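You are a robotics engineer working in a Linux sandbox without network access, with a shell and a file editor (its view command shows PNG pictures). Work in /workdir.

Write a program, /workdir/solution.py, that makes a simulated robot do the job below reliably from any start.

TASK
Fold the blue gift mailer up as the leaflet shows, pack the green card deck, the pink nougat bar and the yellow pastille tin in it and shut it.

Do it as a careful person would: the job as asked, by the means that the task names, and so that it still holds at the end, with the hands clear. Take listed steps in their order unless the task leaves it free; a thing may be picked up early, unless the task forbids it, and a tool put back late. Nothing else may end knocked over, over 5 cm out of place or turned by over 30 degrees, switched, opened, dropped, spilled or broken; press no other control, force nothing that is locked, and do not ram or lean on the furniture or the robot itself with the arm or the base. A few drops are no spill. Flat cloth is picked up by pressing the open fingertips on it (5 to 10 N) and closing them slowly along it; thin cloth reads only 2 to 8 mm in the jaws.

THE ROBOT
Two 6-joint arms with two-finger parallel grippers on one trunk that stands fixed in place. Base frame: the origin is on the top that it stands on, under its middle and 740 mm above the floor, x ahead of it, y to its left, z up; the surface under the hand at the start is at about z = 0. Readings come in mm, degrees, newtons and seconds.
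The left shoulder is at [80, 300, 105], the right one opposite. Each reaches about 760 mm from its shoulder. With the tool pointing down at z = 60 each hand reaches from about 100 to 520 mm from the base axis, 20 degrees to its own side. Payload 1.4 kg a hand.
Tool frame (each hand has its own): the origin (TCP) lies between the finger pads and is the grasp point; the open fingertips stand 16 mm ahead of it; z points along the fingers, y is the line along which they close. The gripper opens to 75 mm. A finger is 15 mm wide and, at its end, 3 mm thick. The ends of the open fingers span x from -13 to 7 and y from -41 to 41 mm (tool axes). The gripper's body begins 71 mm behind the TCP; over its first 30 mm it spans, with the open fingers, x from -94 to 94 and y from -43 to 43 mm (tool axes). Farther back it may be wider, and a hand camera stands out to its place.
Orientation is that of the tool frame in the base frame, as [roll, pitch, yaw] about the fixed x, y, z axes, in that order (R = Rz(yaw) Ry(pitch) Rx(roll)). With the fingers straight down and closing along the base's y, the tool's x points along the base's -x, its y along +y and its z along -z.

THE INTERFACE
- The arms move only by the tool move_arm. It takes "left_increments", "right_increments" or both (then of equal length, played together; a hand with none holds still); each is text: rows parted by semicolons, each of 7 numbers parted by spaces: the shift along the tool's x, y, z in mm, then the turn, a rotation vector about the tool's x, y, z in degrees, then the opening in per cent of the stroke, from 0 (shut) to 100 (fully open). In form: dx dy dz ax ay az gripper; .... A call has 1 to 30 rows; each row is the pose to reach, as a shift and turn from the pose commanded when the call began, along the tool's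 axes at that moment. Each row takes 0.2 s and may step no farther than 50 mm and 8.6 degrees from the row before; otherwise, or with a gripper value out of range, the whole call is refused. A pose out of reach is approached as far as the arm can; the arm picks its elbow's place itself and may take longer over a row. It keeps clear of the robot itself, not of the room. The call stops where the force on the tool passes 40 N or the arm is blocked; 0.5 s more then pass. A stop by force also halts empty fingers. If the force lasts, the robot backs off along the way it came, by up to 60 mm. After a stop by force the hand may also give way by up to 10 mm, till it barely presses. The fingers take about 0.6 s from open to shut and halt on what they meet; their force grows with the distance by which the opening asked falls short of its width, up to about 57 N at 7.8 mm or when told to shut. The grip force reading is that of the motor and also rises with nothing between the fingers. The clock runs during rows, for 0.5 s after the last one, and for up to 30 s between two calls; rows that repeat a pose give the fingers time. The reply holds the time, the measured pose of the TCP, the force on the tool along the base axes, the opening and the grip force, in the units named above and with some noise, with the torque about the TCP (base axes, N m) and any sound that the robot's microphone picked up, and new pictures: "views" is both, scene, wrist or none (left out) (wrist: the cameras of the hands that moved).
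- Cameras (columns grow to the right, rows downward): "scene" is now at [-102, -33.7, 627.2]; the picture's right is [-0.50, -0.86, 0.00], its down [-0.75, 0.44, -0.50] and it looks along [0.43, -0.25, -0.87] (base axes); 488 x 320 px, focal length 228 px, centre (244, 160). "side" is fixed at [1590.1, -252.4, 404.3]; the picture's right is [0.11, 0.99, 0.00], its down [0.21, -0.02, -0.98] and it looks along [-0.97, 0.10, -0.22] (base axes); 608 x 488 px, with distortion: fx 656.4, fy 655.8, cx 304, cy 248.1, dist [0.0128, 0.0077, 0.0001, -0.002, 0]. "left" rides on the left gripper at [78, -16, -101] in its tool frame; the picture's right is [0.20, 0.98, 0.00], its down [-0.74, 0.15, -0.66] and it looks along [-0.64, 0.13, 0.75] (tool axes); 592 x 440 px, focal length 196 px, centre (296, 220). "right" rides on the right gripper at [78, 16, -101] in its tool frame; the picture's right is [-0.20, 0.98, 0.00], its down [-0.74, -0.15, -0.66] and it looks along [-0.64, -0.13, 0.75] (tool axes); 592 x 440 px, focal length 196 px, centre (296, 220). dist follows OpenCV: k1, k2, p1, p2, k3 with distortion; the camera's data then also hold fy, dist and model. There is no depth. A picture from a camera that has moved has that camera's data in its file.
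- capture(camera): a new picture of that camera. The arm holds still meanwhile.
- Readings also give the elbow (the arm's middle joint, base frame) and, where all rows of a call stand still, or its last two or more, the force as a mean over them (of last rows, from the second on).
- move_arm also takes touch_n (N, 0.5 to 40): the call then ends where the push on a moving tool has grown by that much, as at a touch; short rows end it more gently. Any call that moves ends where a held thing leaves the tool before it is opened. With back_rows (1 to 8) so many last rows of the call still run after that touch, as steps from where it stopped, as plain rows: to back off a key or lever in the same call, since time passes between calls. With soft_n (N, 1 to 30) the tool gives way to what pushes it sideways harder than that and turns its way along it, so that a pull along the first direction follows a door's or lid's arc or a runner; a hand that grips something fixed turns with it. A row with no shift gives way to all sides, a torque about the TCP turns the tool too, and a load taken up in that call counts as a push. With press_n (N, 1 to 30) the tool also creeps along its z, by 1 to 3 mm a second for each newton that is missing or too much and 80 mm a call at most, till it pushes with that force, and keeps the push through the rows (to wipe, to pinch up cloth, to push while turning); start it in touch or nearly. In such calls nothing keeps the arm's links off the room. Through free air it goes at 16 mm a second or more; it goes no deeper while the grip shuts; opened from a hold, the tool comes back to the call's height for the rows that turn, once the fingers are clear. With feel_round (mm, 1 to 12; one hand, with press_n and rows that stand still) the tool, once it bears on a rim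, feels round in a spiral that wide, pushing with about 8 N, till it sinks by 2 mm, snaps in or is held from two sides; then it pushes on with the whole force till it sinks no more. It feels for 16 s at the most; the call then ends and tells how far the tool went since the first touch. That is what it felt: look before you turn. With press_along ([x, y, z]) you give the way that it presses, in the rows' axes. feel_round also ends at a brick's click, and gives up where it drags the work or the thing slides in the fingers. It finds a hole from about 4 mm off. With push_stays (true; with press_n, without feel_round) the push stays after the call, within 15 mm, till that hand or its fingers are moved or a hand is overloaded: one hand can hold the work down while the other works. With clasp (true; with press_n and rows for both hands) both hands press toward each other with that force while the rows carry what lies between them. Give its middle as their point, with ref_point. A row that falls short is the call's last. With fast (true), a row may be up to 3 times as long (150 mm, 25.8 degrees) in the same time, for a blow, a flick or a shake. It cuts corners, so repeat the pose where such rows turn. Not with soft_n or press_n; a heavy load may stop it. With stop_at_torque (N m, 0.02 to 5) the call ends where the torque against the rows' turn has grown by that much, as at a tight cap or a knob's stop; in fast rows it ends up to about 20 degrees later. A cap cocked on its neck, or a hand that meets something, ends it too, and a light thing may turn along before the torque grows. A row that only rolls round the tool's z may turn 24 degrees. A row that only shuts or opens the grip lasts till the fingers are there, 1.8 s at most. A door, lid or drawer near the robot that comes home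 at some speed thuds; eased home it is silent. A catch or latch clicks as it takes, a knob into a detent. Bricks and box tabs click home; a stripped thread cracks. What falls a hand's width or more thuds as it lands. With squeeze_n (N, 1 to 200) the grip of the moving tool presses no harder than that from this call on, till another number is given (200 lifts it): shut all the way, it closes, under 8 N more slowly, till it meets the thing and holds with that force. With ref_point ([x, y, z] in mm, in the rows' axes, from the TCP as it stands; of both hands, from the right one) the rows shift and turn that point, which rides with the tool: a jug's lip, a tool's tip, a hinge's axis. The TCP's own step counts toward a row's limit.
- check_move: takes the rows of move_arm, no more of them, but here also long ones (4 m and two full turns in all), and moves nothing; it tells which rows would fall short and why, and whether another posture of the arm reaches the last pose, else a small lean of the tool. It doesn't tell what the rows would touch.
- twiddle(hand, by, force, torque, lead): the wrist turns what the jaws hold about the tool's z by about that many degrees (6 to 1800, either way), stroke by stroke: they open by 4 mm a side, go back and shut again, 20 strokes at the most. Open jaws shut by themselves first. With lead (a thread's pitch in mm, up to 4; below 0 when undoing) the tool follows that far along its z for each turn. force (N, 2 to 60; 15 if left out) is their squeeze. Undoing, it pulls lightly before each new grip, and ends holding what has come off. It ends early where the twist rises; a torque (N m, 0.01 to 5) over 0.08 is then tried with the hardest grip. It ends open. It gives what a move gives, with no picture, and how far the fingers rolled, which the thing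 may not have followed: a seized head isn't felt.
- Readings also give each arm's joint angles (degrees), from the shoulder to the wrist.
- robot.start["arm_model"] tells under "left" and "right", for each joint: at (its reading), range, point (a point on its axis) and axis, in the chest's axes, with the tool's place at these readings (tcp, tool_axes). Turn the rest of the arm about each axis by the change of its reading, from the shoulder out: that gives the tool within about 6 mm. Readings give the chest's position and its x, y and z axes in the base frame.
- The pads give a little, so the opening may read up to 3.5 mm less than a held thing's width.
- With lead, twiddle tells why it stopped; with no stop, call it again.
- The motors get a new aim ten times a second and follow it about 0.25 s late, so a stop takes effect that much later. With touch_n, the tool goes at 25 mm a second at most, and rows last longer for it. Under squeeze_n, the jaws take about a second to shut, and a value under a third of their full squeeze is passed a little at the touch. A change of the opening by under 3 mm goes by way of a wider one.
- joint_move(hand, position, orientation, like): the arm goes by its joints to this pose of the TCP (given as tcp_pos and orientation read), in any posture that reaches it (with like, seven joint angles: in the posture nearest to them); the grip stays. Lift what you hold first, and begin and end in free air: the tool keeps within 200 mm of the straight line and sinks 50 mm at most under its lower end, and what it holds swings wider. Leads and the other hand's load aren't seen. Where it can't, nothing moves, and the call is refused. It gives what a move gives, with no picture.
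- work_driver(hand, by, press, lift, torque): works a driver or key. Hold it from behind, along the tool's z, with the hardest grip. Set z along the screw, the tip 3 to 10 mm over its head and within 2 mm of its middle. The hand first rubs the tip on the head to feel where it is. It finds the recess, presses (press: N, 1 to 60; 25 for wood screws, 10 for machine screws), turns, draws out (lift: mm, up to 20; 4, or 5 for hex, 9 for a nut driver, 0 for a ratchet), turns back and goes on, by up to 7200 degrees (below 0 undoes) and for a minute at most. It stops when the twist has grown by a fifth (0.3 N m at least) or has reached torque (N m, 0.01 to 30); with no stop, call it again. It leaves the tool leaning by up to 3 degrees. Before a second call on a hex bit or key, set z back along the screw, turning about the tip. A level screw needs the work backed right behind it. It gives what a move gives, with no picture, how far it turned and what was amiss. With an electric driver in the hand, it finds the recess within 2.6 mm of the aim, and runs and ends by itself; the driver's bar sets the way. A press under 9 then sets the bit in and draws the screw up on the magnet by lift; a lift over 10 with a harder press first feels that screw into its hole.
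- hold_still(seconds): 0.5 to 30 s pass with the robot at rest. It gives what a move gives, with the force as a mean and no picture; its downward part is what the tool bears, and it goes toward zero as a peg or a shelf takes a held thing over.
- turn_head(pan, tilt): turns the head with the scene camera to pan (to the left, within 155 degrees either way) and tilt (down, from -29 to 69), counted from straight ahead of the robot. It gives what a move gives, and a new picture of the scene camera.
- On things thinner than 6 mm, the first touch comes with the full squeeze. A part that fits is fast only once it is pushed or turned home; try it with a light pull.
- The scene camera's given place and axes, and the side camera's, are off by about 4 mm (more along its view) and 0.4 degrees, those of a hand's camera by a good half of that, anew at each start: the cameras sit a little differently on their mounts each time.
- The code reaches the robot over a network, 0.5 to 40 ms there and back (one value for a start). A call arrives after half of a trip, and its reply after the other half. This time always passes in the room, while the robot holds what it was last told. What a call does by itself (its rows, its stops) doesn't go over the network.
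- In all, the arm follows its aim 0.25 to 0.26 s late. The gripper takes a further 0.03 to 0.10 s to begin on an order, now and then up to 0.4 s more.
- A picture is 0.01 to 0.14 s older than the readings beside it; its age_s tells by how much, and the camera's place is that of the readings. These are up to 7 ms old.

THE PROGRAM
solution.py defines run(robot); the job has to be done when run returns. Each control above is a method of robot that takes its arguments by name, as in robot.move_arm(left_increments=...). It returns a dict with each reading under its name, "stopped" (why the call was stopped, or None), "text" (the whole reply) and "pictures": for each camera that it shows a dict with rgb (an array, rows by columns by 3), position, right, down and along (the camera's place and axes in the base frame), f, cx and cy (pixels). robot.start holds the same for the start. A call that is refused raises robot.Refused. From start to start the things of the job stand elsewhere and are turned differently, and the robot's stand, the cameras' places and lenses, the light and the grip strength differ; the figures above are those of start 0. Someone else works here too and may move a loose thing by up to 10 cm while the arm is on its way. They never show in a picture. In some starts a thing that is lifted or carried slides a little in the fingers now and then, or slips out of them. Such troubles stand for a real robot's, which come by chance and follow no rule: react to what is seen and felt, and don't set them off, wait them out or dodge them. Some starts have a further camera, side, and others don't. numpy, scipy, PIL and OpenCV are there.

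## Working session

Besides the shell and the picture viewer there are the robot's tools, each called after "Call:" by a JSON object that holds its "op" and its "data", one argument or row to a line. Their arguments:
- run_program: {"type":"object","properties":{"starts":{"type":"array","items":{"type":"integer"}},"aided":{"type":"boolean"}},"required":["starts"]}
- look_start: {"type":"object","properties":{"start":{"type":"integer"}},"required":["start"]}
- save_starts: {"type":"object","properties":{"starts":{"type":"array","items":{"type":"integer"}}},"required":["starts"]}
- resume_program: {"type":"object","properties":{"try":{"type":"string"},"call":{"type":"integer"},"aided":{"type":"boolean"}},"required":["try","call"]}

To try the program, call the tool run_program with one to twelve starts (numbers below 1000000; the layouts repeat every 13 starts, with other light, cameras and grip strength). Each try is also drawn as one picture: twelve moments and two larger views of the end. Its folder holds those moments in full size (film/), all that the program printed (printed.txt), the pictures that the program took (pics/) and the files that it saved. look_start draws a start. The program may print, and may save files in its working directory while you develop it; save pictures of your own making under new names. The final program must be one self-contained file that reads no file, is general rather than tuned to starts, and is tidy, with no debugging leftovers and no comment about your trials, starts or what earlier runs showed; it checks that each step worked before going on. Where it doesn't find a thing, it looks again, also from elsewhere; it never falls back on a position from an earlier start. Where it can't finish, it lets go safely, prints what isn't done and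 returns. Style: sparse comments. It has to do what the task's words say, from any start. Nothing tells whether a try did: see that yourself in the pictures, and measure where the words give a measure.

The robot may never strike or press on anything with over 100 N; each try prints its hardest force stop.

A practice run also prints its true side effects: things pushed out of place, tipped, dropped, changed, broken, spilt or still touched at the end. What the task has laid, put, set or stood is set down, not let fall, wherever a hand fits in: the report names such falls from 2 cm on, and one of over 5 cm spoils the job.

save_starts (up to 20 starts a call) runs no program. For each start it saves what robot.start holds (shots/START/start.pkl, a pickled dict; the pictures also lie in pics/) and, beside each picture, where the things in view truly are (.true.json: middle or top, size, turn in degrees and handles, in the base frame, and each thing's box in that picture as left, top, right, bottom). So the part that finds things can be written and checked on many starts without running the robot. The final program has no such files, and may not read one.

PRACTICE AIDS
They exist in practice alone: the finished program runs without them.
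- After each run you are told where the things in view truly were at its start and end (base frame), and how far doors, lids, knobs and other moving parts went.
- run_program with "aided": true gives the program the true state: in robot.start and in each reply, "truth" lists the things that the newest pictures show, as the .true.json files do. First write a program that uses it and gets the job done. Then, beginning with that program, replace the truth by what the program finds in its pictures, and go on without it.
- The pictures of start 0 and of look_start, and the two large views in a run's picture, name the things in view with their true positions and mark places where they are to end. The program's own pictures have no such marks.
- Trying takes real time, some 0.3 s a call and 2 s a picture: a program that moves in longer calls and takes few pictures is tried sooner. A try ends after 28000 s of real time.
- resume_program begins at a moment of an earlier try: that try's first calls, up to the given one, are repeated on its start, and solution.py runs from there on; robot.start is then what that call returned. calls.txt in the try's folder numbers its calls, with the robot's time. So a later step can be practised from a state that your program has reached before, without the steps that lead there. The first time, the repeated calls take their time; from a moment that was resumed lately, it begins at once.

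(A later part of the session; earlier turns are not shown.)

```bash
cd /workdir && cat src/f_sides.py src/h_run.py
```

```text
# ---------------------------------------------------------------- ears and side walls

SIDE_PLACE = (250, 28, -85)
# Ways to fold each right ear: the mailer's place, and the hand's azimuth, lean and spin at the start, middle and end.
EAR_WAYS = {"back": [((228, 55, -96), ((180, 66, 250), (139, 53, 255), (119, 49, 256))),
                     ((200, 106, -110), ((170, 59, 240), (146, 47, 251), (126, 47, 246)))],
            "front": [((228, 40, -92), ((150, 34, 240), (145, 28, 226), (140, 22, 211)))]}
EAR_BENDS = {"back": 171, "front": 165}
EAR_LEAST = 62
SPREAD = 58
TIPPING = 56
LEANING = 84
SIDE_CREASES = ("outer", "top", "inner")
SPRUNG = (82, 43, 75)
# The right hand astride a rolled wall, so deep that its palm bears on the wall's top.
ASTRIDE = tool((90, 17, 15), 180, 0, -90) @ turn(-34 * Y)
TIPPING_GRIPS = [tool((30, -54, 51), 180, lean, 180) for lean in (0, 10)]


def own(hand, angles):
    """The angles of the mailer as the right hand would meet them in this hand's place."""
    return {name.replace(hand, "@").replace(OTHER[hand], "left").replace("@", "right"): angle
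            for name, angle in angles.items()}


def sided(side, place):
    return np.array(place if side == "right" else (place[0], -place[1], -180 - place[2]))


def place_near(rig, usual, ease, enough=15):
    regions = [(usual - reach, usual + reach) for reach in np.array([(25, 35, 10), (45, 80, 20), (80, 170, 35)])]
    return best_place(rig, rig.belief.angles, PANELS["base"][3], regions,
                      lambda box: way_length(box, planar(*usual)) / 20, ease, enough)


def work_place(rig, hand, usual, poses, opening=0, later_ease=lambda box: np.inf):
    """The ease, a pose of the mailer near the usual one at which a hand reaches its poses, and the other's grips."""
    def ease(box, grip):
        least = min(grip_ease(rig, holder, boxes, belief.angles["front"], [grip])[0] + slack
                    for boxes, slack in (([box], 0), ([belief.box, blend(belief.box, box, 0.5)], 25)))
        held = belief.aim(holder, on_wall(holder, box, belief.angles["front"], grip))[0]
        return min(least, later_ease(box), rig.ease(hand, poses(box), rig.room(hand, opening, rig.fixtures, held, -30)))

    def best_grip(box):
        return rig.best(SIDE_GRIPS, lambda grip: ease(box, grip))

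    belief, holder = rig.belief, OTHER[hand]
    place = place_near(rig, sided(hand, usual), lambda box: best_grip(box)[0])
    least, grip = best_grip(place)
    return least, place, [grip]


def on_ear(hand, wall, attitudes, angles, angle):
    """The hand's pose in the mailer's frame that holds an ear at this angle."""
    attitude = tool((0, 0, 0), *[np.interp(angle, (0, 80, 168), values) for values in zip(*attitudes)])
    ear, spot = f"right {wall} ear", (126, 86 if wall == "back" else -88)
    return mirrored(hand, against([ear], {**own(hand, angles), ear: angle}, spot, attitude))


def fold_ear(rig, hand, wall):
    """One hand sweeps an ear inwards while the other holds the front wall."""
    belief, ear = rig.belief, f"{hand} {wall} ear"

    def pose(angle):
        return belief.box @ on_ear(hand, wall, attitudes, belief.angles, angle)

    def plan(usual, leans):
        course = [on_ear(hand, wall, leans, belief.angles, angle) @ shift(z=-back)
                  for angle, back in ((start, 25), (start, 0), (15, 0), (62, 25), (115, 0), (EAR_BENDS[wall], 0))]
        return *work_place(rig, hand, usual, lambda box: box @ course), leans

    start = belief.angles[ear] - 18
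    _, place, grips, attitudes = rig.best(itertools.starmap(plan, EAR_WAYS[wall]), lambda way: way[0], 8)[1]
    rig.travel(hand, REST)
    bring(rig, OTHER[hand], place, grips=grips)
    rig.travel(hand, pose(start) @ shift(z=-25), 0)
    check(rig, hand, moved=1)
    with contextlib.suppress(Trouble):
        rig.go(hand, *[Step(pose(angle), speed=80) for angle in np.linspace(start, EAR_BENDS[wall], 9)], Step(wait=3))
    rig.go(hand, *[Step(pose(angle)) for angle in (140, 115, 90, 62)], Step(pose(62) @ shift(z=-25)))
    for crease in (wall, f"{hand} wing"):
        belief.expect(crease, belief.angles[crease], 5)
    gauge(rig, ear, (0, 110), hand, "scene")


def fold_ears(rig, hand):
    for wall in EAR_BENDS:
        if rig.belief.angles[f"{hand} {wall} ear"] < EAR_LEAST:
            fold_ear(rig, hand, wall)
    let_go(rig, OTHER[hand])


def at_side(hand, box, tip, lean, tilt, opening):
    """The step that brings a hand's inner fingertip to this place beside the mailer."""
    azimuth = 180 + np.interp(tip[0], (110, 190), (0, 9 - SIGN[hand] * heading(box[:, 1])))
    pose = tool(tip, azimuth, lean, -90) @ turn(-tilt * Y) @ shift(y=-opening / 2)
    return Step(box @ mirrored(hand, pose), opening, 70)


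def lifting(angle, out=0):
    """The right hand bearing the side wall's three panels at this angle; it opens as they come up."""
    x, _, z = apply(turn(-angle * Y, 93 * X), (216 + out, 0, -2))
    return (x, -17, z), *(np.interp(angle, (20, 50, 80), values) for values in ((56, 60, 65), (5, 5, 16), (0, 0, 72)))


def rolling(angle):
    """The right hand turning the inner wall over the top by this angle while it backs the outer wall."""
    radius = np.interp(angle, (25, 110, 180), (52, 57, 52))
    x, z = 88 - radius * sin(angle) + 3 * cos(angle), 77 + radius * cos(angle) + 3 * sin(angle)
    across = 94 - x, max(z - 58, np.interp(angle, (110, 150), (10, 0)))
    y, tilt = (np.interp(angle, (30, 75, 135, 165), values) for values in ((-17, -17, 17, 17), (23, 33, 40, 35)))
    return (x, y, z), heading(across), tilt, norm(across)


def over_ears(back, tilt, ear=91):
    """The open right hand with a finger across the top of each ear; a tilt lifts the front finger off."""
    spot = apply(fold({"back": back, "right back ear": ear})["right back ear"], (111, 124.5, PIVOT))
    return turn(-tilt * X, spot) @ tool(spot, 180, 66, 180) @ turn(16 * X) @ shift(-5, SPREAD / 2 + 1.5, 11)


def bear_evenly(rig, hand):
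    """Presses and rolls the bracing hand until its front finger bears as much as the other."""
    axis = rig.belief.box[:3, 0]
    for _ in range(12):
        if rig.pose(hand)[2, 3] < over_ears(90, 0)[2, 3] - 14:
            raise Trouble(f"the {hand} hand slipped off the ears")
        if rig.force(hand)[2] < 6:
            rig.go(hand, Step(rig.pushing(hand, rig.goal(hand), -3 * Z)))
        elif rig.reply[hand + "_wrist_torque"] @ axis > 0.02:
            rig.go(hand, Step(shift(z=-0.4) @ turn(axis, rig.pose(hand)[:3, 3]) @ rig.goal(hand)))
        else:
            return


def brace_walls(rig, hand):
    """Holds the front and back walls upright by two ears. Else the other ears do not fit into the side wall."""
    belief, other = rig.belief, OTHER[hand]

    def pose(*state):
        return belief.box @ mirrored(hand, over_ears(*state))

    def pressed(force, *state):
        return Step(rig.pushing(hand, pose(*state), -force * Z - belief.box[:3, 1]), speed=50)

    rig.go(other, holding(rig, other)(belief.box, 90))
    belief.expect("front", 90, 2)
    rig.travel(hand, shift(z=25) @ pose(max(85, belief.angles["back"] + 15), 7), SPREAD)
    check(rig, hand, other, moved=1)
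    states = np.linspace((belief.angles["back"], 7, belief.angles[f"{hand} back ear"]), (93, 7, 98), 5)
    rig.go(hand, Step(shift(z=8) @ pose(*states[0])), Step(pose(*states[0])), *[pressed(7, *state) for state in states])
    rig.go(hand, pressed(13, 93, 6, 98))
    bear_evenly(rig, hand)
    let_go(rig, other)
    check(rig, hand, other, "scene", moved=2, spans=[span("front", 66, 94), span("back", 50, 94)])
    if min(belief.angles["front"], belief.angles["back"]) < 81:
        raise Trouble("the front and back walls do not stand upright")
    # The lid has to lean back a little, or the rising side wall catches on its wing.
    rig.go(hand, Step(shift(*2 * belief.box[:3, 1]) @ rig.goal(hand), SPREAD + 8, wait=0.6))


def tipped(side, angle):
    return turn(SIGN[side] * angle * Y, SIGN[side] * 93 * X)


def tip_over(rig, hand):
    """Tips the mailer onto a flat side wall, which then stands high enough for a finger to get under it."""
    belief, tilts = rig.belief, [tipped(hand, angle) for angle in np.linspace(0, TIPPING, 7)]
    shape = rim_points(belief.angles)
    sweep = np.vstack([apply(tilt, shape[shape[:, 2] > 20]) for tilt in tilts[2::2]])

    def ease(box):
        return min(fixture_gap(rig, apply(box, sweep)),
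                   grip_ease(rig, hand, box @ tilts[::2], belief.angles["front"], TIPPING_GRIPS)[0])

    rig.travel(OTHER[hand], REST)
    place = place_near(rig, sided(hand, SIDE_PLACE), ease, 25)
    hold = bring(rig, hand, place, place @ tilts[::2], TIPPING_GRIPS)
    steps = [hold(belief.box @ tilt) for tilt in tilts]
    rig.go(hand, *steps, Step(wait=3), *steps[::-1])
    let_go(rig, hand)
    if gauge(rig, f"{hand} outer", (0, 60), hand, "scene") < 10:
        raise Trouble(f"the {hand} wall did not come up")


def locked(rig, side):
    """Whether both tabs of a side wall have clicked home. The right wall comes first."""
    return rig.clicks >= (2 if side == "right" else 4)


def side_place(rig, hand):
    def bracing_ease(box):
        brace = rig.pushing(OTHER[hand], box @ mirrored(OTHER[hand], over_ears(93, 0)), -13 * Z - 2 * box[:3, 1])
        return min(grip_ease(rig, hand, [box], rig.belief.angles["front"], SIDE_GRIPS[:1])[0],
                   rig.ease(OTHER[hand], [brace]) + 10)

    course = lifting(18, 45), lifting(18), lifting(50), *map(rolling, (25, 110, 180))
    return work_place(rig, hand, SIDE_PLACE, lambda box: [at_side(hand, box, *c).goal for c in course], 40,
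                      lambda box: np.inf if locked(rig, OTHER[hand]) else bracing_ease(box))


def raise_side(rig, hand):
    other = OTHER[hand]
    if rig.belief.angles[f"{hand} outer"] < 10:
        tip_over(rig, hand)
    _, place, grips = side_place(rig, hand)
    if locked(rig, other):
        rig.travel(hand, REST)
        bring(rig, other, place, grips=grips)
    else:
        bring(rig, hand, place, grips=SIDE_GRIPS[:1])
        brace_walls(rig, other)


def expect_side(belief, side, angles, spread):
    for crease, angle in zip(SIDE_CREASES, angles):
        belief.expect(f"{side} {crease}", angle, spread)


def roll_side(rig, hand):
    """Stands a side wall up and folds its top over the ears, which then keep the front and back nearly upright."""
    belief, other = rig.belief, OTHER[hand]
    bracing, under = not locked(rig, other), max(4, belief.angles[f"{hand} outer"] - 9)
    rig.travel(hand, at_side(hand, belief.box, *lifting(under, 45)).goal, 0)
    steps = [at_side(hand, belief.box, *place)
             for place in (*map(lifting, np.linspace(under, 90, 8)), *map(rolling, (30, 45, 60, 75)))]
    for index, step in enumerate(steps):
        if bracing:
            bear_evenly(rig, other)
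        rig.go(hand, step, squeeze_n=20)
        if index > 4 and SIGN[hand] * rig.force(hand) @ belief.box[:3, 0] > 9:
            rig.go(hand, *steps[index::-1])
            raise Trouble(f"the {hand} wall caught on something")
    expect_side(belief, hand, (90, 64, 11), 4)
    if bracing:
        lifted = shift(z=12) @ rig.pose(other)
        rig.go(other, Step(lifted, speed=40), Step(lifted @ shift(-30, 0, -40)))
        for wall in EAR_BENDS:
            belief.expect(wall, LEANING - 1, 1)


def pinch(rig, hand, *steps):
    """Squeezes a rolled wall during these steps and eases off again. Returns how thin the wall became."""
    with contextlib.suppress(Trouble):
        rig.go(hand, Step(opening=0, wait=1), *steps, squeeze_n=20)
    width = rig.width(hand)
    with contextlib.suppress(Trouble):
        rig.go(hand, Step(opening=width + 4.5, wait=0.4))
    return width


def seat_tabs(rig, hand):
    """Presses a rolled wall down with the palm while pinches lead its tabs into their slots."""
    box = rig.belief.box
    pose = box @ shift((inv(box) @ rig.pose(hand))[0, 3] - 90 * SIGN[hand]) @ mirrored(hand, ASTRIDE)
    rig.go(hand, Step(shift(z=7) @ pose, speed=40))
    idle = rig.force(hand)[2]
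    for depth in range(-2, 11, 3):
        rig.go(hand, Step(rig.pushing(hand, shift(z=-depth) @ pose, -6 * Z), speed=40))
        if rig.force(hand)[2] > idle + 6:
            break
    push = 6
    for force in (12, 18, 23, 27, 29, 29):
        pose[2, 3] = rig.pose(hand)[2, 3]
        push = min(force + 4, push + force - rig.force(hand)[2])
        pinch(rig, hand, Step(rig.pushing(hand, pose, -push * Z), speed=15))
    rig.go(hand, Step(shift(z=3) @ rig.pose(hand), speed=40))


def lock_side(rig, hand):
    belief, other = rig.belief, OTHER[hand]
    hold = take_front(rig, other, [], SIDE_GRIPS)
    steps = [at_side(hand, belief.box, *rolling(angle)) for angle in range(60, 181, 15)]
    if norm((rig.pose(hand) - steps[1].goal)[:3, 3]) > 60:
        rig.travel(hand, shift(*belief.box[:3, :3] @ (20 * SIGN[hand], 0, 25)) @ steps[0].goal, steps[0].opening)
        rig.go(hand, Step(shift(z=-25) @ rig.goal(hand)), steps[0])
    rig.go(hand, *steps[1:], squeeze_n=20)
    # Two leaning walls would prop the top up with their ears.
    rig.go(other, hold(belief.box, 91))
    any(pinch(rig, hand) < 10.5 for _ in range(5))
    seat_tabs(rig, hand)
    rig.go(other, hold(belief.box, LEANING))
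    rig.go(hand, Step(opening=30, wait=0.6), Step(rig.pose(hand) @ shift(z=-85)))
    let_go(rig, other)
    belief.expect("front", LEANING, 1)
    belief.expect("back", LEANING, 2)
    expect_side(belief, hand, *(((90, 90, 90), 0.3) if locked(rig, hand) else (SPRUNG, 5)))
    check(rig, "scene", *HANDS, moved=3)


def side_spans(side):
    states = [(outer, top, top // 6) for outer in range(0, 91, 5) for top in (0, 15, 30, 45)]
    creases = [f"{side} {crease}" for crease in SIDE_CREASES]
    return [span("back", 60, 92), [dict(zip(creases, state)) for state in (*states, SPRUNG, (90, 90, 90))]]


def fold_side(rig, hand):
    if locked(rig, hand):
        expect_side(rig.belief, hand, (90, 90, 90), 0.3)
        return
    if rig.belief.angles[f"{hand} inner"] < 40:
        raise_side(rig, hand)
        roll_side(rig, hand)
    lock_side(rig, hand)
    if not locked(rig, hand):
        raise Trouble(f"the tabs of the {hand} wall did not click")


# ---------------------------------------------------------------- the job

# A stage is done when its creases have their least angles. Its spans tell how a mishap may leave them.
Stage = namedtuple("Stage", "name work least spans", defaults=({}, ()))
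WINGS = [f"{side} wing" for side in HANDS]
ATTEMPTS = 5


def ears_stage(side):
    ears = [f"{side} {wall} ear" for wall in EAR_BENDS]
    return Stage(f"fold the {side} ears in", lambda rig: fold_ears(rig, side), dict.fromkeys(ears, EAR_LEAST),
                 [span(ear, 0, 110) for ear in ears])


STAGES = [Stage("find the mailer", survey),
          Stage("fold the front wall up", raise_front, {"front": 55}, [span("front", 0, 100)]),
          Stage("lift the lid", lift_lid, {"back": 35}, [span("back", 0, 100)]),
          Stage("fold the back wall up", bend_back, {"back": 62}, [span("back", 0, 100)]),
          *map(ears_stage, HANDS),
          *[Stage(f"fold the {side} wall", lambda rig, side=side: fold_side(rig, side), {}, side_spans(side))
            for side in HANDS[::-1]],
          Stage("set the mailer between the hands", move_to_packing),
          *[Stage(f"pack the {name}", lambda rig, name=name: pack(rig, name)) for name in ITEMS],
          Stage("fold the tuck", fold_tuck, {"tuck": 45}, [span("tuck", 0, 100)]),
          Stage("fold the wings", fold_wings, dict.fromkeys(WINGS, 25), [span(wing, 0, 80) for wing in WINGS]),
          Stage("lead the wings in", lower_lid, {"lid": 16, **dict.fromkeys(WINGS, 75)}, [lid_span((50, 88))]),
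          Stage("shut the lid", shut_lid, {"lid": 85}, [lid_span()]),
          Stage("take the hands away", Rig.rest)]


def back_off(rig, hand):
    """Loosens a hand's grip on the mailer and draws the hand out of whatever it is close to."""
    belief, pose, width = rig.belief, rig.pose(hand), rig.width(hand)
    if holds_front(rig, hand):
        grip = on_wall(hand, np.eye(4), belief.angles["front"], rig.grasps[hand])
        belief.expect_box(pose @ inv(grip), 10)
        rig.go(hand, Step(belief.box @ grip, speed=60))
        let_go(rig, hand)
        return
    if hand in rig.loads and not holds(rig, hand, rig.loads[hand]):
        del rig.loads[hand], rig.grasps[hand]
    opening = 0 if hand in rig.loads or width < 1.2 else np.clip(width + 15, 30, STROKE)
    room = rig.room(hand, max(width, opening))
    ends = [shift(z=up) @ pose @ shift(z=-back)
            for back, up in ((0, 0), (45, 0), (80, 0), (35, 35), (0, 45), (60, 60), (0, 90), (15, 15))]
    _, end = rig.best(ends, lambda end: rig.ease(hand, [end], room))
    rig.go(hand, Step(pose, opening, wait=0.4), Step(end, speed=60))


def measure_afresh(rig, spans):
    loose_front = rig.belief.angles["front"] > 40 and not rig.clicks
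    check(rig, "scene", *HANDS, moved=8, spans=[*spans, *[span("front", 40, 92)] * bool(loose_front)])


def withdraw(rig, spans=()):
    """Frees the hands, a gripping one last, and takes them to rest."""
    for hand in sorted(HANDS, key=lambda hand: grips_card(rig, hand)):
        with contextlib.suppress(Trouble):
            back_off(rig, hand)
        if hand not in rig.loads:
            rig.grasps.pop(hand, None)
    if rig.table is not None:
        with contextlib.suppress(Trouble):
            measure_afresh(rig, spans)
    rig.rest()


def recover(rig, stage):
    """Sets down what the hands hold and measures the mailer afresh."""
    withdraw(rig, stage.spans)
    for hand, name in list(rig.loads.items()):
        outline = apply(rig.belief.box, rim_points(rig.belief.angles))
        park(rig, hand, parking_places(rig, name, rig.pose(hand), [*rig.work_areas, outline]))
        rig.rest()
    if rig.table is not None:
        measure_afresh(rig, stage.spans)


def carry_out(rig, stage):
    """Works at a stage until it is done. Returns None, or what went wrong in the last attempt."""
    def lacking():
        return [crease for crease, least in stage.least.items() if rig.belief.angles[crease] < least]

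    mishap, upset = None, False
    for attempt in range(ATTEMPTS + 1):
        try:
            if upset:
                recover(rig, stage)
            if stage.least and not lacking():
                return None
            if attempt < ATTEMPTS:
                stage.work(rig)
                if not lacking():
                    return None
                mishap, upset = f"the {lacking()[0]} does not stay folded", False
        except (Trouble, rig.robot.Refused) as trouble:
            mishap, upset = str(trouble), True
    return mishap


def run(robot):
    rig = Rig(robot)
    for index, stage in enumerate(STAGES):
        if mishap := carry_out(rig, stage):
            with contextlib.suppress(Trouble, robot.Refused):
                withdraw(rig)
            print(f"Stopped because {mishap}. Not done: " + "; ".join(stage.name for stage in STAGES[index:]))
            return
```

```bash
cd /workdir && cat br; for s in 67 69 74; do echo "=== $s"; awk '/^== 6/,/recover/' runs/084_start$s/out.txt | cut -c1-230 | head -70; done
```

```text
#!/bin/bash
for s in "$@"; do f=tmp/s$s/out.txt; [ -f $f ] || f=$s/out.txt; echo -n "$s:"; grep 'near .*ease\|^== [0-9]\|> bring\|!!' $f | grep -v heard | grep -v 'hand): force' | sed -E 's/.*near .* ease (.*)/e\1/; s/^== ([0-9]+).*/|\1/; s/.*> bring (.)[a-z]* \[ *([-0-9]+)\. +([-0-9]+)\. +-?0\. +([-0-9]+)\..*/\1(\2,\3,\4)/; s/ *!! [0-9]+ (.)[a-z]* +row [0-9]+ q \[(.*)\] gap/!\1[\2]/; s/\.[0-9]?//g; s/  */ /g' | tr '\n' ' ' | sed -E 's/(\|[0-9]+ )+(\|[0-9]+ )/\2/g' | cut -c1-${W:-520}; echo; done | grep .
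=== 67
== 6 fold the right wall
> raise_side right call 232 t529
 > tip_over right call 232 t529
  m 233 t533 l d[-1 -1  1] F[ 0  0 -2] o33.7 | 225 41 2 -93 0
  near [ 218.   22.    0. -104.] 3s ease 26
  > bring right [ 218.   22.    0. -104.] .. ([ 30. -54.  51.   0.],[ 30. -54.  51.   0.]) call 233 t533
   m 234 t541 r d[ 1 -1 -1] F[ 0 -3 -2] o34.0 | 225 41 2 -93 0
   fit 235 r 0.93 box [225.7  39.6 -92.2] err [ 0.7 -1.4  0.8] z2 t0 F 80/78 B 50/53 lfe 95/97 lbe 93/91 rfe 96/95 rbe 97/95
   m 236 t545 r d[ 1 -1  1] F[ 0 -1  1] o2.7 | 224 41 2 -92 0 F80
   m 237 t547 r d[2 0 0] F[ 1 -2  0] o2.7 | 219 25 2 -103 0 B55
   fit 239 sr 0.86 box [ 217.7   23.8 -102.5] err [-0.3 -1.2  0.5] z2 t0 F 80/80 B 50/55 lfe 95/97 lbe 93/91 rfe 96/95 rbe 97/95
  m 240 t554 r d[1 0 1] F[0 0 2] o2.7 | 207 -17 79 -103 56 ro56
  m 241 t559 r d[0 0 0] F[ 0 -4  0] o2.7 | 215 25 2 -103 0 ro27
  m 242 t561 r d[-1  1 -2] F[ 0  0 -1] o33.7 | 215 25 2 -104 0 F78
  > gauge right outer (0,60) right scene call 242 t561
   fit 244 rs 0.86 box [ 214.5   23.7 -102.8] err [-0.5 -1.3  1.2] z2 t0 F 80/78 B 50/55 lfe 95/97 lbe 93/91 rfe 96/94 rbe 97/94 ro 27/27
  < gauge 27.0
 near [254.  62.   0. -90.] 17s ease 15
 > bring right [254.  62.   0. -90.] call 244 t561
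  m 245 t582 r d[-1  0 -1] F[1 1 2] o33.7 | 215 25 2 -104 0
  fit 246 r 0.68 box [ 215.1   23.6 -102.8] err [ 0.1 -1.4  1.2] z2 t0 F 80/78 B 50/55 lfe 95/97 lbe 93/91 rfe 96/94 rbe 97/94 ro 27/27
  fit 247 rs 0.75 box [ 216.5   24.2 -103.5] err [ 1.5 -0.8  0.5] z2 t0 F 80/78 B 50/55 lfe 96/97 lbe 93/91 rfe 96/94 rbe 97/94 ro 28/27
  fit 247 rs 0.75 box [ 216.4   24.2 -103.5] err [ 1.4 -0.8  0.5] z2 t0 F 80/78 B 50/55 lfe 96/97 lbe 93/91 rfe 96/94 rbe 97/94 ro 28/27
  fit 247 rs 0.75 box [ 216.3   24.2 -103.5] err [ 1.3 -0.8  0.5] z2 t0 F 80/78 B 50/55 lfe 96/97 lbe 93/91 rfe 96/94 rbe 97/94 ro 28/27
  m 248 t588 r d[2 0 0] F[-1 -1  0] o2.7 | 214 26 2 -103 0
  m 249 t590 r d[ 0 -2 -1] F[-2 -2  0] o2.7 | 250 62 2 -90 0 F80
  fit 251 sr 0.74 box [252.1  59.6 -90. ] err [ 2.1 -2.4  0. ] z2 t0 F 81/80 B 50/55 lfe 95/97 lbe 93/91 rfe 95/94 rbe 97/94 ro 27/27
  fit 251 sr 0.74 box [252.1  59.2 -89.9] err [ 2.1 -2.8  0.1] z2 t0 F 81/80 B 50/55 lfe 95/97 lbe 93/91 rfe 95/94 rbe 97/94 ro 27/27
  fit 251 sr 0.75 box [252.   59.5 -89.9] err [ 2.  -2.5  0.1] z2 t0 F 81/80 B 50/55 lfe 95/97 lbe 93/91 rfe 94/94 rbe 97/94 ro 27/27
  fit 251 sr 0.74 box [252.   59.4 -89.9] err [ 2.  -2.6  0.1] z2 t0 F 81/80 B 50/55 lfe 95/97 lbe 93/91 rfe 94/94 rbe 98/94 ro 27/27
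 > brace_walls left call 251 t590
  m 252 t593 r d[ 0 -1  0] F[-2 -2  0] o2.7 | 251 64 2 -90 0 F89
  m 253 t597 l d[-1  0 -1] F[2 1 1] o57.8 | 251 64 2 -90 0
  fit 255 lr 0.56 box [253.7  60.3 -90.4] err [ 2.7 -3.7 -0.4] z2 t0 F 91/89 B 50/56 lfe 95/97 lbe 93/91 rfe 95/94 rbe 97/94 rw 6/1 ro 27/27
  fit 256 lrs 0.63 box [254.   61.1 -90.3] err [ 3.  -2.9 -0.3] z2 t0 F 91/89 B 50/56 lfe 95/97 lbe 93/91 rfe 95/94 rbe 96/94 rw 8/1 ro 27/27
  fit 256 lrs 0.64 box [253.8  60.9 -90.3] err [ 2.8 -3.1 -0.3] z2 t0 F 91/89 B 50/56 lfe 95/97 lbe 93/91 rfe 95/94 rbe 96/94 rw 9/1 ro 27/27
  fit 256 lrs 0.63 box [253.8  60.5 -90.2] err [ 2.8 -3.5 -0.2] z2 t0 F 91/89 B 51/56 lfe 95/97 lbe 93/91 rfe 94/94 rbe 96/94 rw 9/1 ro 26/27
  m 257 t603 l d[14 -5 13] F[1 2 7] o57.8 | 251 64 2 -90 0 B88 lbe87
  m 258 t604 l d[ 13 -11  20] F[-1  0 11] o57.5 | 251 64 2 -90 0 B92
  m 259 t605 l d[ 12 -11  20] F[ 0  0 10] o57.8 | 251 64 2 -90 0
  m 260 t606 l d[ 12 -11  21] F[ 2 -1 10] o57.5 | 251 63 2 -90 0
  m 261 t606 l d[ 12 -11  21] F[ 0 -1 12] o57.5 | 251 63 2 -90 0 lfe99
  m 262 t608 r d[ 1  1 -1] F[ 1 -1 -1] o33.7 | 251 63 2 -90 0
  fit 265 lrs 0.73 box [254.3  62.6 -89.6] err [ 3.3 -0.4  0.4] z2 t0 F 90/90 B 91/92 lfe 95/99 lbe 93/87 rfe 95/94 rbe 96/94 rw 8/0 ro 27/27
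  fit 265 lrs 0.77 box [254.3  63.3 -89.4] err [3.3 0.3 0.6] z2 t0 F 86/90 B 92/92 lfe 95/99 lbe 93/87 rfe 95/94 rbe 96/94 rw 7/0 ro 27/27
  fit 265 lrs 0.78 box [254.2  63.4 -89.4] err [3.2 0.4 0.6] z2 t0 F 90/90 B 91/92 lfe 95/99 lbe 93/87 rfe 95/94 rbe 96/94 rw 6/0 ro 27/27
  fit 265 lrs 0.78 box [254.3  62.6 -89.4] err [ 3.3 -0.4  0.6] z2 t0 F 90/90 B 91/92 lfe 95/99 lbe 93/87 rfe 95/94 rbe 96/94 rw 6/0 ro 26/27
  m 266 t612 l d[ 14 -11  22] F[ 0 -3 10] o65.6 | 251 63 2 -90 0 B85 lfe101
> roll_side right call 266 t612
 m 267 t617 r d[1 1 1] F[0 0 3] o0.0 | 251 63 2 -90 0
 m 268 t618 l d[ 14 -12  23] F[ 2  0 10] o65.3 | 251 64 2 -90 0
 m 269 t620 r d[ 0  0 -1] F[ 2 -2  0] o0.0 | 251 64 2 -90 0 F91
 m 270 t620 r d[-1 -1 -3] F[ 0 -1 -1] o0.0 | 251 64 2 -90 0 ro31
 m 271 t621 r d[ 0 -1 -3] F[ 1  0 -2] o0.0 | 251 64 2 -90 0 ro38 rt2 ri2
 m 272 t622 r d[ 0  0 -2] F[ 1 -1  0] o0.0 | 251 64 2 -89 0 ro46
 m 273 t623 l d[ 15 -10  23] F[ 3 -1 10] o65.3 | 251 64 2 -89 0 F93 B82 lbe84
 m 274 t624 r d[ 0  0 -1] F[ 1 -2  0] o21.1 | 251 64 2 -89 0 ro56 rt4
 m 275 t625 r d[-1 -1 -1] F[ 2 -1  0] o46.6 | 251 64 2 -89 0 ro66 ri4
 m 276 t626 r d[0 0 0] F[ 2 -1 -2] o71.4 | 251 64 2 -89 0 ro77
 m 277 t627 r d[0 0 0] F[-1 -2  0] o71.4 | 251 64 2 -89 0 ro88
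 m 278 t628 r d[ 1 -2 -4] F[-2 -6  1] o71.4 | 252 64 2 -89 0 lbe85 ro90 rt22 ri13
 m 279 t630 r d[ 3 -2 -3] F[ 0 -2 -1] o71.4 | 252 65 2 -89 0 rt37
 m 280 t631 r d[ 2 -2 -1] F[-1 -3  0] o71.4 | 252 65 2 -89 0 rt51 ri11
 m 281 t632 r d[ 2 -2  0] F[ 0 -3  1] o68.3 | 252 66 2 -88 0 rt64
 m 282 t634 l d[ 1  0 -2] F[ 0 -2 -1] o65.6 | 252 66 2 -88 0 B77 lfe97 lbe82
> lock_side right call 282 t634
 m 283 t637 l d[1 0 0] F[-1  0 -2] o33.7 | 252 67 2 -88 0
 fit 284 l 0.52 box [254.8  67.8 -88.9] err [ 2.8  0.8 -0.9] z2 t0 F 83/92 B 82/77 lfe 95/97 lbe 93/82 rfe 95/94 rbe 96/95 rw 7/0 ro 90/90 rt 64/64 ri 11/11
 fit 285 ls 0.85 box [259.5  63.4 -87.6] err [ 7.5 -3.6  0.4] z2 t0 F 83/92 B 78/77 lfe 95/97 lbe 93/82 rfe 95/94 rbe 96/95 rw 6/0 ro 90/90 rt 64/64 ri 11/11
 m 286 t642 l d[-1  0 -1] F[0 0 1] o2.7 | 253 68 2 -88 0 F84 ri10
=== 69
== 6 fold the right wall
> raise_side right call 213 t508
 > tip_over right call 213 t508
  m 214 t513 l d[1 0 0] F[ 0 -2  0] o33.6 | 204 30 2 -97 0
  near [ 200.   41.    0. -107.] 3s ease 27
  > bring right [ 200.   41.    0. -107.] .. ([ 30. -54.  51.   0.],[ 30. -54.  51.   0.]) call 214 t513
   m 215 t520 r d[ 0 -1 -1] F[ 0 -3 -1] o33.9 | 204 30 2 -97 0
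   fit 216 r 0.82 box [206.9  31.9 -95.9] err [2.9 1.9 1.1] z2 t0 F 76/77 B 51/55 lfe 103/97 lbe 92/91 rfe 92/93 rbe 94/92 rw -3/-1
   m 217 t524 r d[ 2 -1 -1] F[0 0 0] o2.6 | 203 31 2 -96 0 F75
   m 218 t526 r d[ 1 -1  1] F[ 0 -4  0] o2.6 | 195 41 2 -106 1
   fit 220 sr 0.81 box [ 197.9   43.3 -105.8] err [2.9 2.3 1.2] z2 t1 F 76/75 B 51/56 lfe 103/97 lbe 93/91 rfe 92/93 rbe 94/92
  m 221 t533 r d[1 0 0] F[-1  1  1] o2.6 | 182 -2 81 -107 56 F77 ro55
  m 222 t538 r d[ 1 -2  0] F[-1 -4  0] o2.6 | 194 40 2 -107 0 F75 ro26
  m 223 t540 r d[ 1 -1  0] F[ 0 -2 -2] o33.6 | 194 40 2 -107 0
  > gauge right outer (0,60) right scene call 223 t540
   fit 225 rs 0.79 box [ 195.7   41.7 -105.3] err [1.7 1.7 1.7] z2 t0 F 76/75 B 51/56 lfe 103/97 lbe 93/91 rfe 92/92 rbe 94/91 rw -2/-1 ro 26/26
  < gauge 26.2
 near [236. 131.   0. -98.] 31s ease 9
 > bring right [236. 131.   0. -98.] call 225 t540
  m 226 t572 r d[ 1 -1 -1] F[0 1 1] o33.6 | 194 40 2 -107 0
  fit 227 r 0.67 box [ 196.2   41.7 -105.4] err [2.2 1.7 1.6] z2 t0 F 76/75 B 51/56 lfe 103/97 lbe 93/91 rfe 92/92 rbe 94/91 ro 26/26
  fit 228 rs 0.75 box [ 198.8   43.6 -106.9] err [4.8 3.6 0.1] z2 t0 F 76/75 B 51/56 lfe 103/97 lbe 93/91 rfe 92/92 rbe 95/91 ro 26/26
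  fit 228 rs 0.76 box [ 198.7   43.4 -106.8] err [4.7 3.4 0.2] z2 t0 F 76/75 B 51/56 lfe 104/97 lbe 93/91 rfe 92/92 rbe 95/91 ro 26/26
  fit 228 rs 0.75 box [ 199.3   44.7 -107.1] err [ 5.3  4.7 -0.1] z2 t0 F 76/75 B 51/56 lfe 104/97 lbe 93/91 rfe 92/92 rbe 95/91 rw 2/-1 ro 26/26
  m 229 t578 r d[ 0 -1  1] F[0 0 0] o2.7 | 193 41 2 -106 0
  m 230 t580 r d[ 2 -1  1] F[-1 -4  1] o2.7 | 231 129 2 -97 0
  fit 232 sr 0.74 box [236.7 130.  -97.1] err [ 5.7  1.  -0.1] z2 t0 F 76/75 B 51/56 lfe 103/97 lbe 93/91 rfe 91/92 rbe 95/91 ro 26/26
  fit 232 sr 0.75 box [236.7 130.4 -97. ] err [ 5.7  1.4 -0. ] z2 t0 F 76/75 B 51/56 lfe 103/97 lbe 93/91 rfe 90/92 rbe 96/91 ro 26/26
  fit 232 sr 0.76 box [236.7 130.  -97. ] err [5.7 1.  0. ] z2 t0 F 76/75 B 51/56 lfe 103/97 lbe 93/91 rfe 89/92 rbe 96/91 ro 25/26
  fit 232 sr 0.77 box [236.7 130.  -96.9] err [5.7 1.  0.1] z2 t0 F 76/75 B 51/56 lfe 103/97 lbe 93/91 rfe 89/92 rbe 97/91 ro 25/26
 > brace_walls left call 232 t580
  m 233 t584 r d[2 1 2] F[-1 -2  0] o2.7 | 231 131 2 -97 1 F88 B56
  m 234 t589 l d[0 0 0] F[1 1 0] o57.6 | 231 131 2 -97 1
  fit 236 lr 0.62 box [236.  131.2 -97.1] err [ 5.   0.2 -0.1] z2 t1 F 89/88 B 51/56 lfe 103/97 lbe 92/91 rfe 91/92 rbe 95/91 rw 5/-1 ro 26/26
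  fit 237 lrs 0.73 box [235.8 132.2 -97. ] err [ 4.8  1.2 -0. ] z2 t1 F 89/88 B 52/56 lfe 103/97 lbe 92/91 rfe 92/92 rbe 94/91 rw 6/-1 ro 26/26
  fit 237 lrs 0.73 box [235.6 132.2 -97. ] err [ 4.6  1.2 -0. ] z2 t1 F 90/88 B 52/56 lfe 103/97 lbe 92/91 rfe 92/92 rbe 94/91 rw 6/-1 ro 26/26
  fit 237 lrs 0.75 box [235.3 131.9 -96.9] err [4.3 0.9 0.1] z2 t1 F 90/88 B 52/56 lfe 103/97 lbe 92/91 rfe 92/92 rbe 94/91 rw 6/-1 ro 26/26
  m 238 t595 l d[11 -7 12] F[ 1 -1  6] o57.8 | 230 130 2 -97 0 B92
  m 239 t596 l d[ 14 -13  19] F[-1  0 15] o57.8 | 230 130 2 -97 0
  m 240 t597 l d[ 13 -13  20] F[ 3  1 15] o57.4 | 231 130 2 -97 0
  m 241 t599 r d[ 1 -1  0] F[-1 -2 -1] o33.8 | 231 130 2 -97 0
  fit 244 lrs 0.93 box [236.3 132.5 -96.4] err [5.3 2.5 0.6] z2 t0 F 90/89 B 92/92 lfe 103/97 lbe 92/90 rfe 92/92 rbe 95/91 rw 4/-1 ro 26/26
  m 245 t600 l d[ 11 -14  21] F[-1  0 13] o65.4 | 231 130 2 -97 0 F77 B90
> roll_side right call 245 t600
 m 246 t605 r d[0 0 1] F[-2  1  0] o0.0 | 231 130 2 -97 0
 m 247 t606 l d[ 11 -15  21] F[ 0  0 15] o65.4 | 231 130 2 -97 0
 m 248 t607 l d[ 10 -15  22] F[ 2  1 16] o65.4 | 231 130 2 -97 0 lfe98
 m 249 t608 r d[0 1 0] F[-1  1  0] o0.0 | 231 130 2 -97 0
 m 250 t609 r d[-1 -1 -1] F[ 1  0 -1] o0.0 | 231 130 2 -97 0 ro32
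 m 251 t610 r d[ 0  0 -2] F[-1 -1 -2] o0.0 | 231 130 2 -97 0 ro39 rt2 ri2
 m 252 t611 r d[ 0 -1 -2] F[ 3 -1 -1] o0.0 | 231 130 2 -97 0 ro45
 m 253 t612 r d[ 0 -1 -1] F[1 0 0] o21.3 | 231 130 2 -97 0 ro55 rt4
 m 254 t613 r d[-1 -1 -1] F[2 0 1] o46.1 | 231 130 2 -97 0 B91 ro65 ri4
 m 255 t614 r d[ 0 -1  0] F[0 0 2] o71.4 | 231 130 2 -97 0 ro76
 m 256 t615 r d[ 0 -1  0] F[-2 -3  1] o71.4 | 231 130 2 -97 0 rw-3 ro86 rt6
 m 257 t616 r d[ 0 -2 -4] F[-2 -5  1] o71.4 | 231 130 2 -97 0 lbe93 ro90 rt22 ri13
 m 258 t617 l d[  8 -16  22] F[ 4  1 14] o65.3 | 231 130 2 -97 0 lfe102 lbe91
 m 259 t618 r d[ 2 -2 -1] F[ 0 -3 -1] o71.4 | 232 131 2 -96 1 lfe106 rt35
 m 260 t620 r d[ 2 -1  1] F[ 0 -3  0] o71.4 | 232 131 2 -96 0 rt48
 m 261 t621 r d[ 2 -2  1] F[ 0 -3  0] o68.5 | 232 131 2 -96 0 F72 rfe95 rt61
 m 262 t623 l d[ 1 -1 -1] F[ 0  1 -1] o65.6 | 233 132 2 -96 0 B80 lfe97 lbe86
> lock_side right call 262 t623
 m 263 t626 l d[-1 -1  0] F[0 1 2] o33.6 | 233 132 2 -96 0 ri11
 fit 264 l 0.85 box [239.2 133.  -96.6] err [ 6.2  1.  -0.6] z2 t0 F 83/70 B 80/80 lfe 103/97 lbe 92/86 rfe 92/95 rbe 95/92 rw 4/-3 ro 90/91 rt 64/62 ri 11/11
 m 265 t629 l d[ 3 -3  2] F[-1  2  3] o2.7 | 237 131 2 -96 0 F81 B76 rfe102 rbe100 ro92 ri10
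 m 266 t634 r d[2 7 1] F[1 4 1] o25.6 | 238 130 2 -96 0 rfe92 rbe92 ro90 rt56 ri106
 m 267 t635 l d[ 4 -4  4] F[ 0  2 10] o2.9 | 238 130 2 -96 0 F89 rfe90 rbe89 ri113
 m 268 t637 r d[1 0 1] F[-1  3  2] o13.0 | 238 130 2 -96 0 rt54 ri120
 m 269 t639 r d[1 2 1] F[0 2 0] o18.4 | 238 130 2 -96 0 rt48
 m 270 t641 r d[ 1 -2  1] F[ 0 -1  0] o10.1 | 238 130 2 -96 0 rt54 ri123
=== 74
== 6 fold the right wall
> raise_side right call 190 t415
 > tip_over right call 190 t415
  m 191 t419 l d[-1  1 -1] F[1 0 1] o33.7 | 229 38 2 -93 0
  near [ 237.   30.    0. -103.] 2s ease 26
  > bring right [ 237.   30.    0. -103.] .. ([ 30. -54.  51.   0.],[ 30. -54.  51.   0.]) call 191 t419
   m 192 t427 r d[ 1 -1  0] F[1 4 1] o34.0 | 229 38 2 -93 0
   fit 193 r 0.94 box [231.4  36.5 -92.8] err [ 2.4 -1.5  0.2] z2 t0 F 78/78 B 54/55 lfe 97/95 lbe 90/88 rfe 96/98 rbe 95/90
   m 194 t430 r d[ 0  0 -2] F[0 0 0] o2.4 | 228 38 2 -93 0 F77
   m 195 t432 r d[1 0 1] F[ 0  0 -1] o2.4 | 232 33 3 -102 1 B57
   fit 197 sr 0.92 box [ 234.6   30.8 -102.2] err [ 2.6 -2.2 -0.2] z3 t1 F 78/76 B 54/57 lfe 97/95 lbe 90/88 rfe 96/98 rbe 95/90
  m 198 t440 r d[1 0 0] F[0 1 1] o2.4 | 224 -11 79 -103 56 ro56
  m 199 t445 r d[ 0 -1  0] F[ 0 -2 -1] o2.4 | 232 32 2 -103 1 ro27
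  m 200 t447 r d[-1  0  1] F[ 0  0 -2] o34.3 | 232 32 2 -103 0
  > gauge right outer (0,60) right scene call 200 t447
   fit 202 rs 0.82 box [ 233.7   34.4 -102.4] err [1.7 2.4 0.6] z2 t0 F 78/77 B 54/58 lfe 97/95 lbe 90/88 rfe 96/97 rbe 95/90 ro 27/27
  < gauge 27.3
 near [246.  26.   0. -84.] 4s ease 15
 > bring right [246.  26.   0. -84.] call 202 t447
  m 203 t453 r d[ 0  0 -1] F[1 2 1] o34.3 | 232 32 2 -103 0
  fit 204 r 0.71 box [ 233.3   31.9 -102. ] err [ 1.3 -0.1  1. ] z2 t0 F 78/77 B 54/58 lfe 97/95 lbe 90/88 rfe 96/97 rbe 95/90 ro 27/27
  fit 205 rs 0.79 box [ 233.2   30.7 -102.3] err [ 1.2 -1.3  0.7] z2 t0 F 78/77 B 54/58 lfe 97/95 lbe 90/88 rfe 96/97 rbe 95/90 rw 4/1 ro 27/27
  fit 205 rs 0.78 box [ 233.1   31.  -102.4] err [ 1.1 -1.   0.6] z2 t0 F 78/77 B 54/58 lfe 97/95 lbe 90/88 rfe 96/97 rbe 95/90 rw 6/1 ro 27/27
  fit 205 rs 0.79 box [ 233.2   29.5 -102.1] err [ 1.2 -2.5  0.9] z2 t0 F 78/77 B 54/58 lfe 98/95 lbe 90/88 rfe 96/97 rbe 95/90 rw 7/1 ro 27/27
  m 206 t459 r d[2 0 0] F[0 0 0] o2.7 | 231 32 2 -102 0
  m 207 t461 r d[-1  2  1] F[ 0 -2  2] o2.7 | 240 29 2 -84 0 B58
  fit 209 sr 0.79 box [242.8  26.1 -83.2] err [ 2.8 -2.9  0.8] z2 t0 F 78/78 B 54/58 lfe 97/95 lbe 90/88 rfe 95/97 rbe 95/90 rw 4/1 ro 27/27
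 > brace_walls left call 209 t461
  m 210 t463 r d[1 1 1] F[-1 -1  1] o2.7 | 243 29 2 -84 0 F89
  m 211 t467 l d[ 1 -2  3] F[0 0 3] o57.5 | 243 29 2 -84 0
  fit 213 lr 0.62 box [244.6  26.6 -83.4] err [ 1.6 -2.4  0.6] z2 t0 F 90/89 B 54/58 lfe 97/95 lbe 90/88 rfe 95/97 rbe 95/90 rw 7/1 ro 27/27
  fit 214 lrs 0.70 box [245.   27.4 -83.4] err [ 2.  -1.6  0.6] z2 t0 F 90/89 B 54/58 lfe 97/95 lbe 90/88 rfe 95/97 rbe 95/90 rw 7/1 ro 27/27
  fit 214 lrs 0.71 box [244.9  27.6 -83.3] err [ 1.9 -1.4  0.7] z2 t0 F 90/89 B 54/58 lfe 97/95 lbe 90/88 rfe 95/97 rbe 95/90 rw 7/1 ro 26/27
  fit 214 lrs 0.73 box [244.3  26.6 -83.2] err [ 1.3 -2.4  0.8] z2 t0 F 90/89 B 54/58 lfe 97/95 lbe 90/88 rfe 95/97 rbe 94/90 rw 6/1 ro 26/27
  m 215 t473 l d[11 -5 15] F[ 2 -1  4] o57.8 | 242 28 2 -83 0 B92
  m 216 t474 l d[ 18 -12  26] F[ 0  1 10] o57.5 | 242 29 2 -83 0
  m 217 t475 l d[ 18 -11  27] F[ 2 -3  8] o57.8 | 242 29 2 -83 0
  m 218 t476 l d[ 17 -13  26] F[ 0  2 11] o57.5 | 242 29 2 -83 0 lbe90
  m 219 t476 l d[ 17 -13  26] F[ 2 -2  8] o57.8 | 242 29 2 -83 0
  m 220 t477 l d[ 17 -12  27] F[ 2 -1  9] o57.5 | 242 29 2 -83 0
  m 221 t478 l d[ 17 -12  27] F[-2  0  9] o57.5 | 242 29 2 -83 0
  m 222 t479 l d[ 16 -14  28] F[2 1 9] o57.5 | 242 29 2 -83 0 lfe98
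  m 223 t481 r d[1 0 0] F[ 0  0 -2] o33.7 | 242 29 2 -83 0
  fit 226 lrs 0.87 box [244.5  27.6 -82.7] err [ 2.5 -1.4  0.3] z2 t0 F 89/90 B 91/92 lfe 97/98 lbe 90/91 rfe 95/97 rbe 95/90 rw 6/1 ro 27/27
  m 227 t482 l d[ 18 -13  29] F[-1 -1  9] o66.3 | 242 29 2 -83 0 B84 lfe100
> roll_side right call 227 t482
 m 228 t487 r d[0 2 1] F[-1  2  0] o0.0 | 241 29 2 -83 0
 m 229 t488 r d[0 0 0] F[1 0 0] o0.0 | 241 29 2 -83 0
 m 230 t489 r d[-1 -1 -3] F[ 0 -2 -1] o0.0 | 241 29 2 -83 0 ro30
 m 231 t490 l d[ 18 -13  31] F[ 2  0 10] o66.3 | 241 29 2 -83 0 F91 lbe86
 m 232 t491 r d[ 0 -1 -3] F[ 0 -1  0] o0.0 | 241 29 2 -83 0 ro36 rt2
 m 233 t492 r d[ 0 -1 -2] F[ 2 -2  1] o0.0 | 241 29 2 -83 0 ro46 ri2
 m 234 t493 r d[ 0 -1  0] F[ 2 -1  0] o21.1 | 241 29 2 -83 0 ro56 rt4
 m 235 t494 r d[ 1 -1 -1] F[ 3 -2  1] o46.2 | 241 29 2 -83 0 ro66 ri4
 m 236 t495 r d[ 0 -1  0] F[1 1 0] o71.4 | 241 29 2 -83 0 ro76
 m 237 t496 r d[ 0  0 -1] F[ 1 -1 -2] o71.4 | 241 29 2 -83 0 ro87
 m 238 t497 r d[ 0 -1 -1] F[-2 -3  2] o71.4 | 240 29 5 -84 2 lfe97 lbe92 lo2 ro90 rt20 ri13
 m 239 t498 l d[ 18 -12  30] F[ 3 -3  9] o66.3 | 240 29 5 -84 2 lfe94
 m 240 t499 r d[1 1 0] F[-1 -2  0] o71.4 | 240 30 5 -84 2 rt37
 m 241 t500 r d[2 1 1] F[ 0 -3  0] o71.4 | 240 30 5 -84 2 rt52 ri11
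 m 242 t502 r d[1 1 1] F[-1 -3 -1] o68.3 | 239 32 2 -84 0 lo0 rt63
 m 243 t504 l d[0 0 0] F[-1 -1 -1] o66.3 | 239 32 2 -84 0 F78 B81 lfe86 lbe83
> lock_side right call 243 t504
 m 244 t507 l d[ 3  1 -1] F[-1  0 -1] o34.3 | 239 33 2 -84 0 L-1
 fit 245 l 0.88 box [245.9  29.7 -83.1] err [ 6.9 -3.3  0.9] z2 t0 F 83/78 B 81/81 lfe 97/86 lbe 90/83 rfe 95/97 rbe 95/91 rw 6/1 ro 90/90 rt 64/63 ri 11/11
 m 246 t510 l d[-1  2  0] F[0 0 1] o2.7 | 240 33 2 -84 0 F83
 m 247 t514 r d[1 7 1] F[-1  1  1] o33.3 | 243 35 2 -83 0 rfe92 rt68 ri95
 m 248 t515 l d[1 0 0] F[ 0 -1  1] o2.7 | 243 33 3 -83 1 F90 rfe90 ri101
 m 249 t518 r d[1 1 0] F[1 1 0] o8.5 | 243 34 2 -83 0 ri111
 m 250 t519 r d[1 4 1] F[0 0 0] o12.9 | 243 34 2 -83 0 rt66
```

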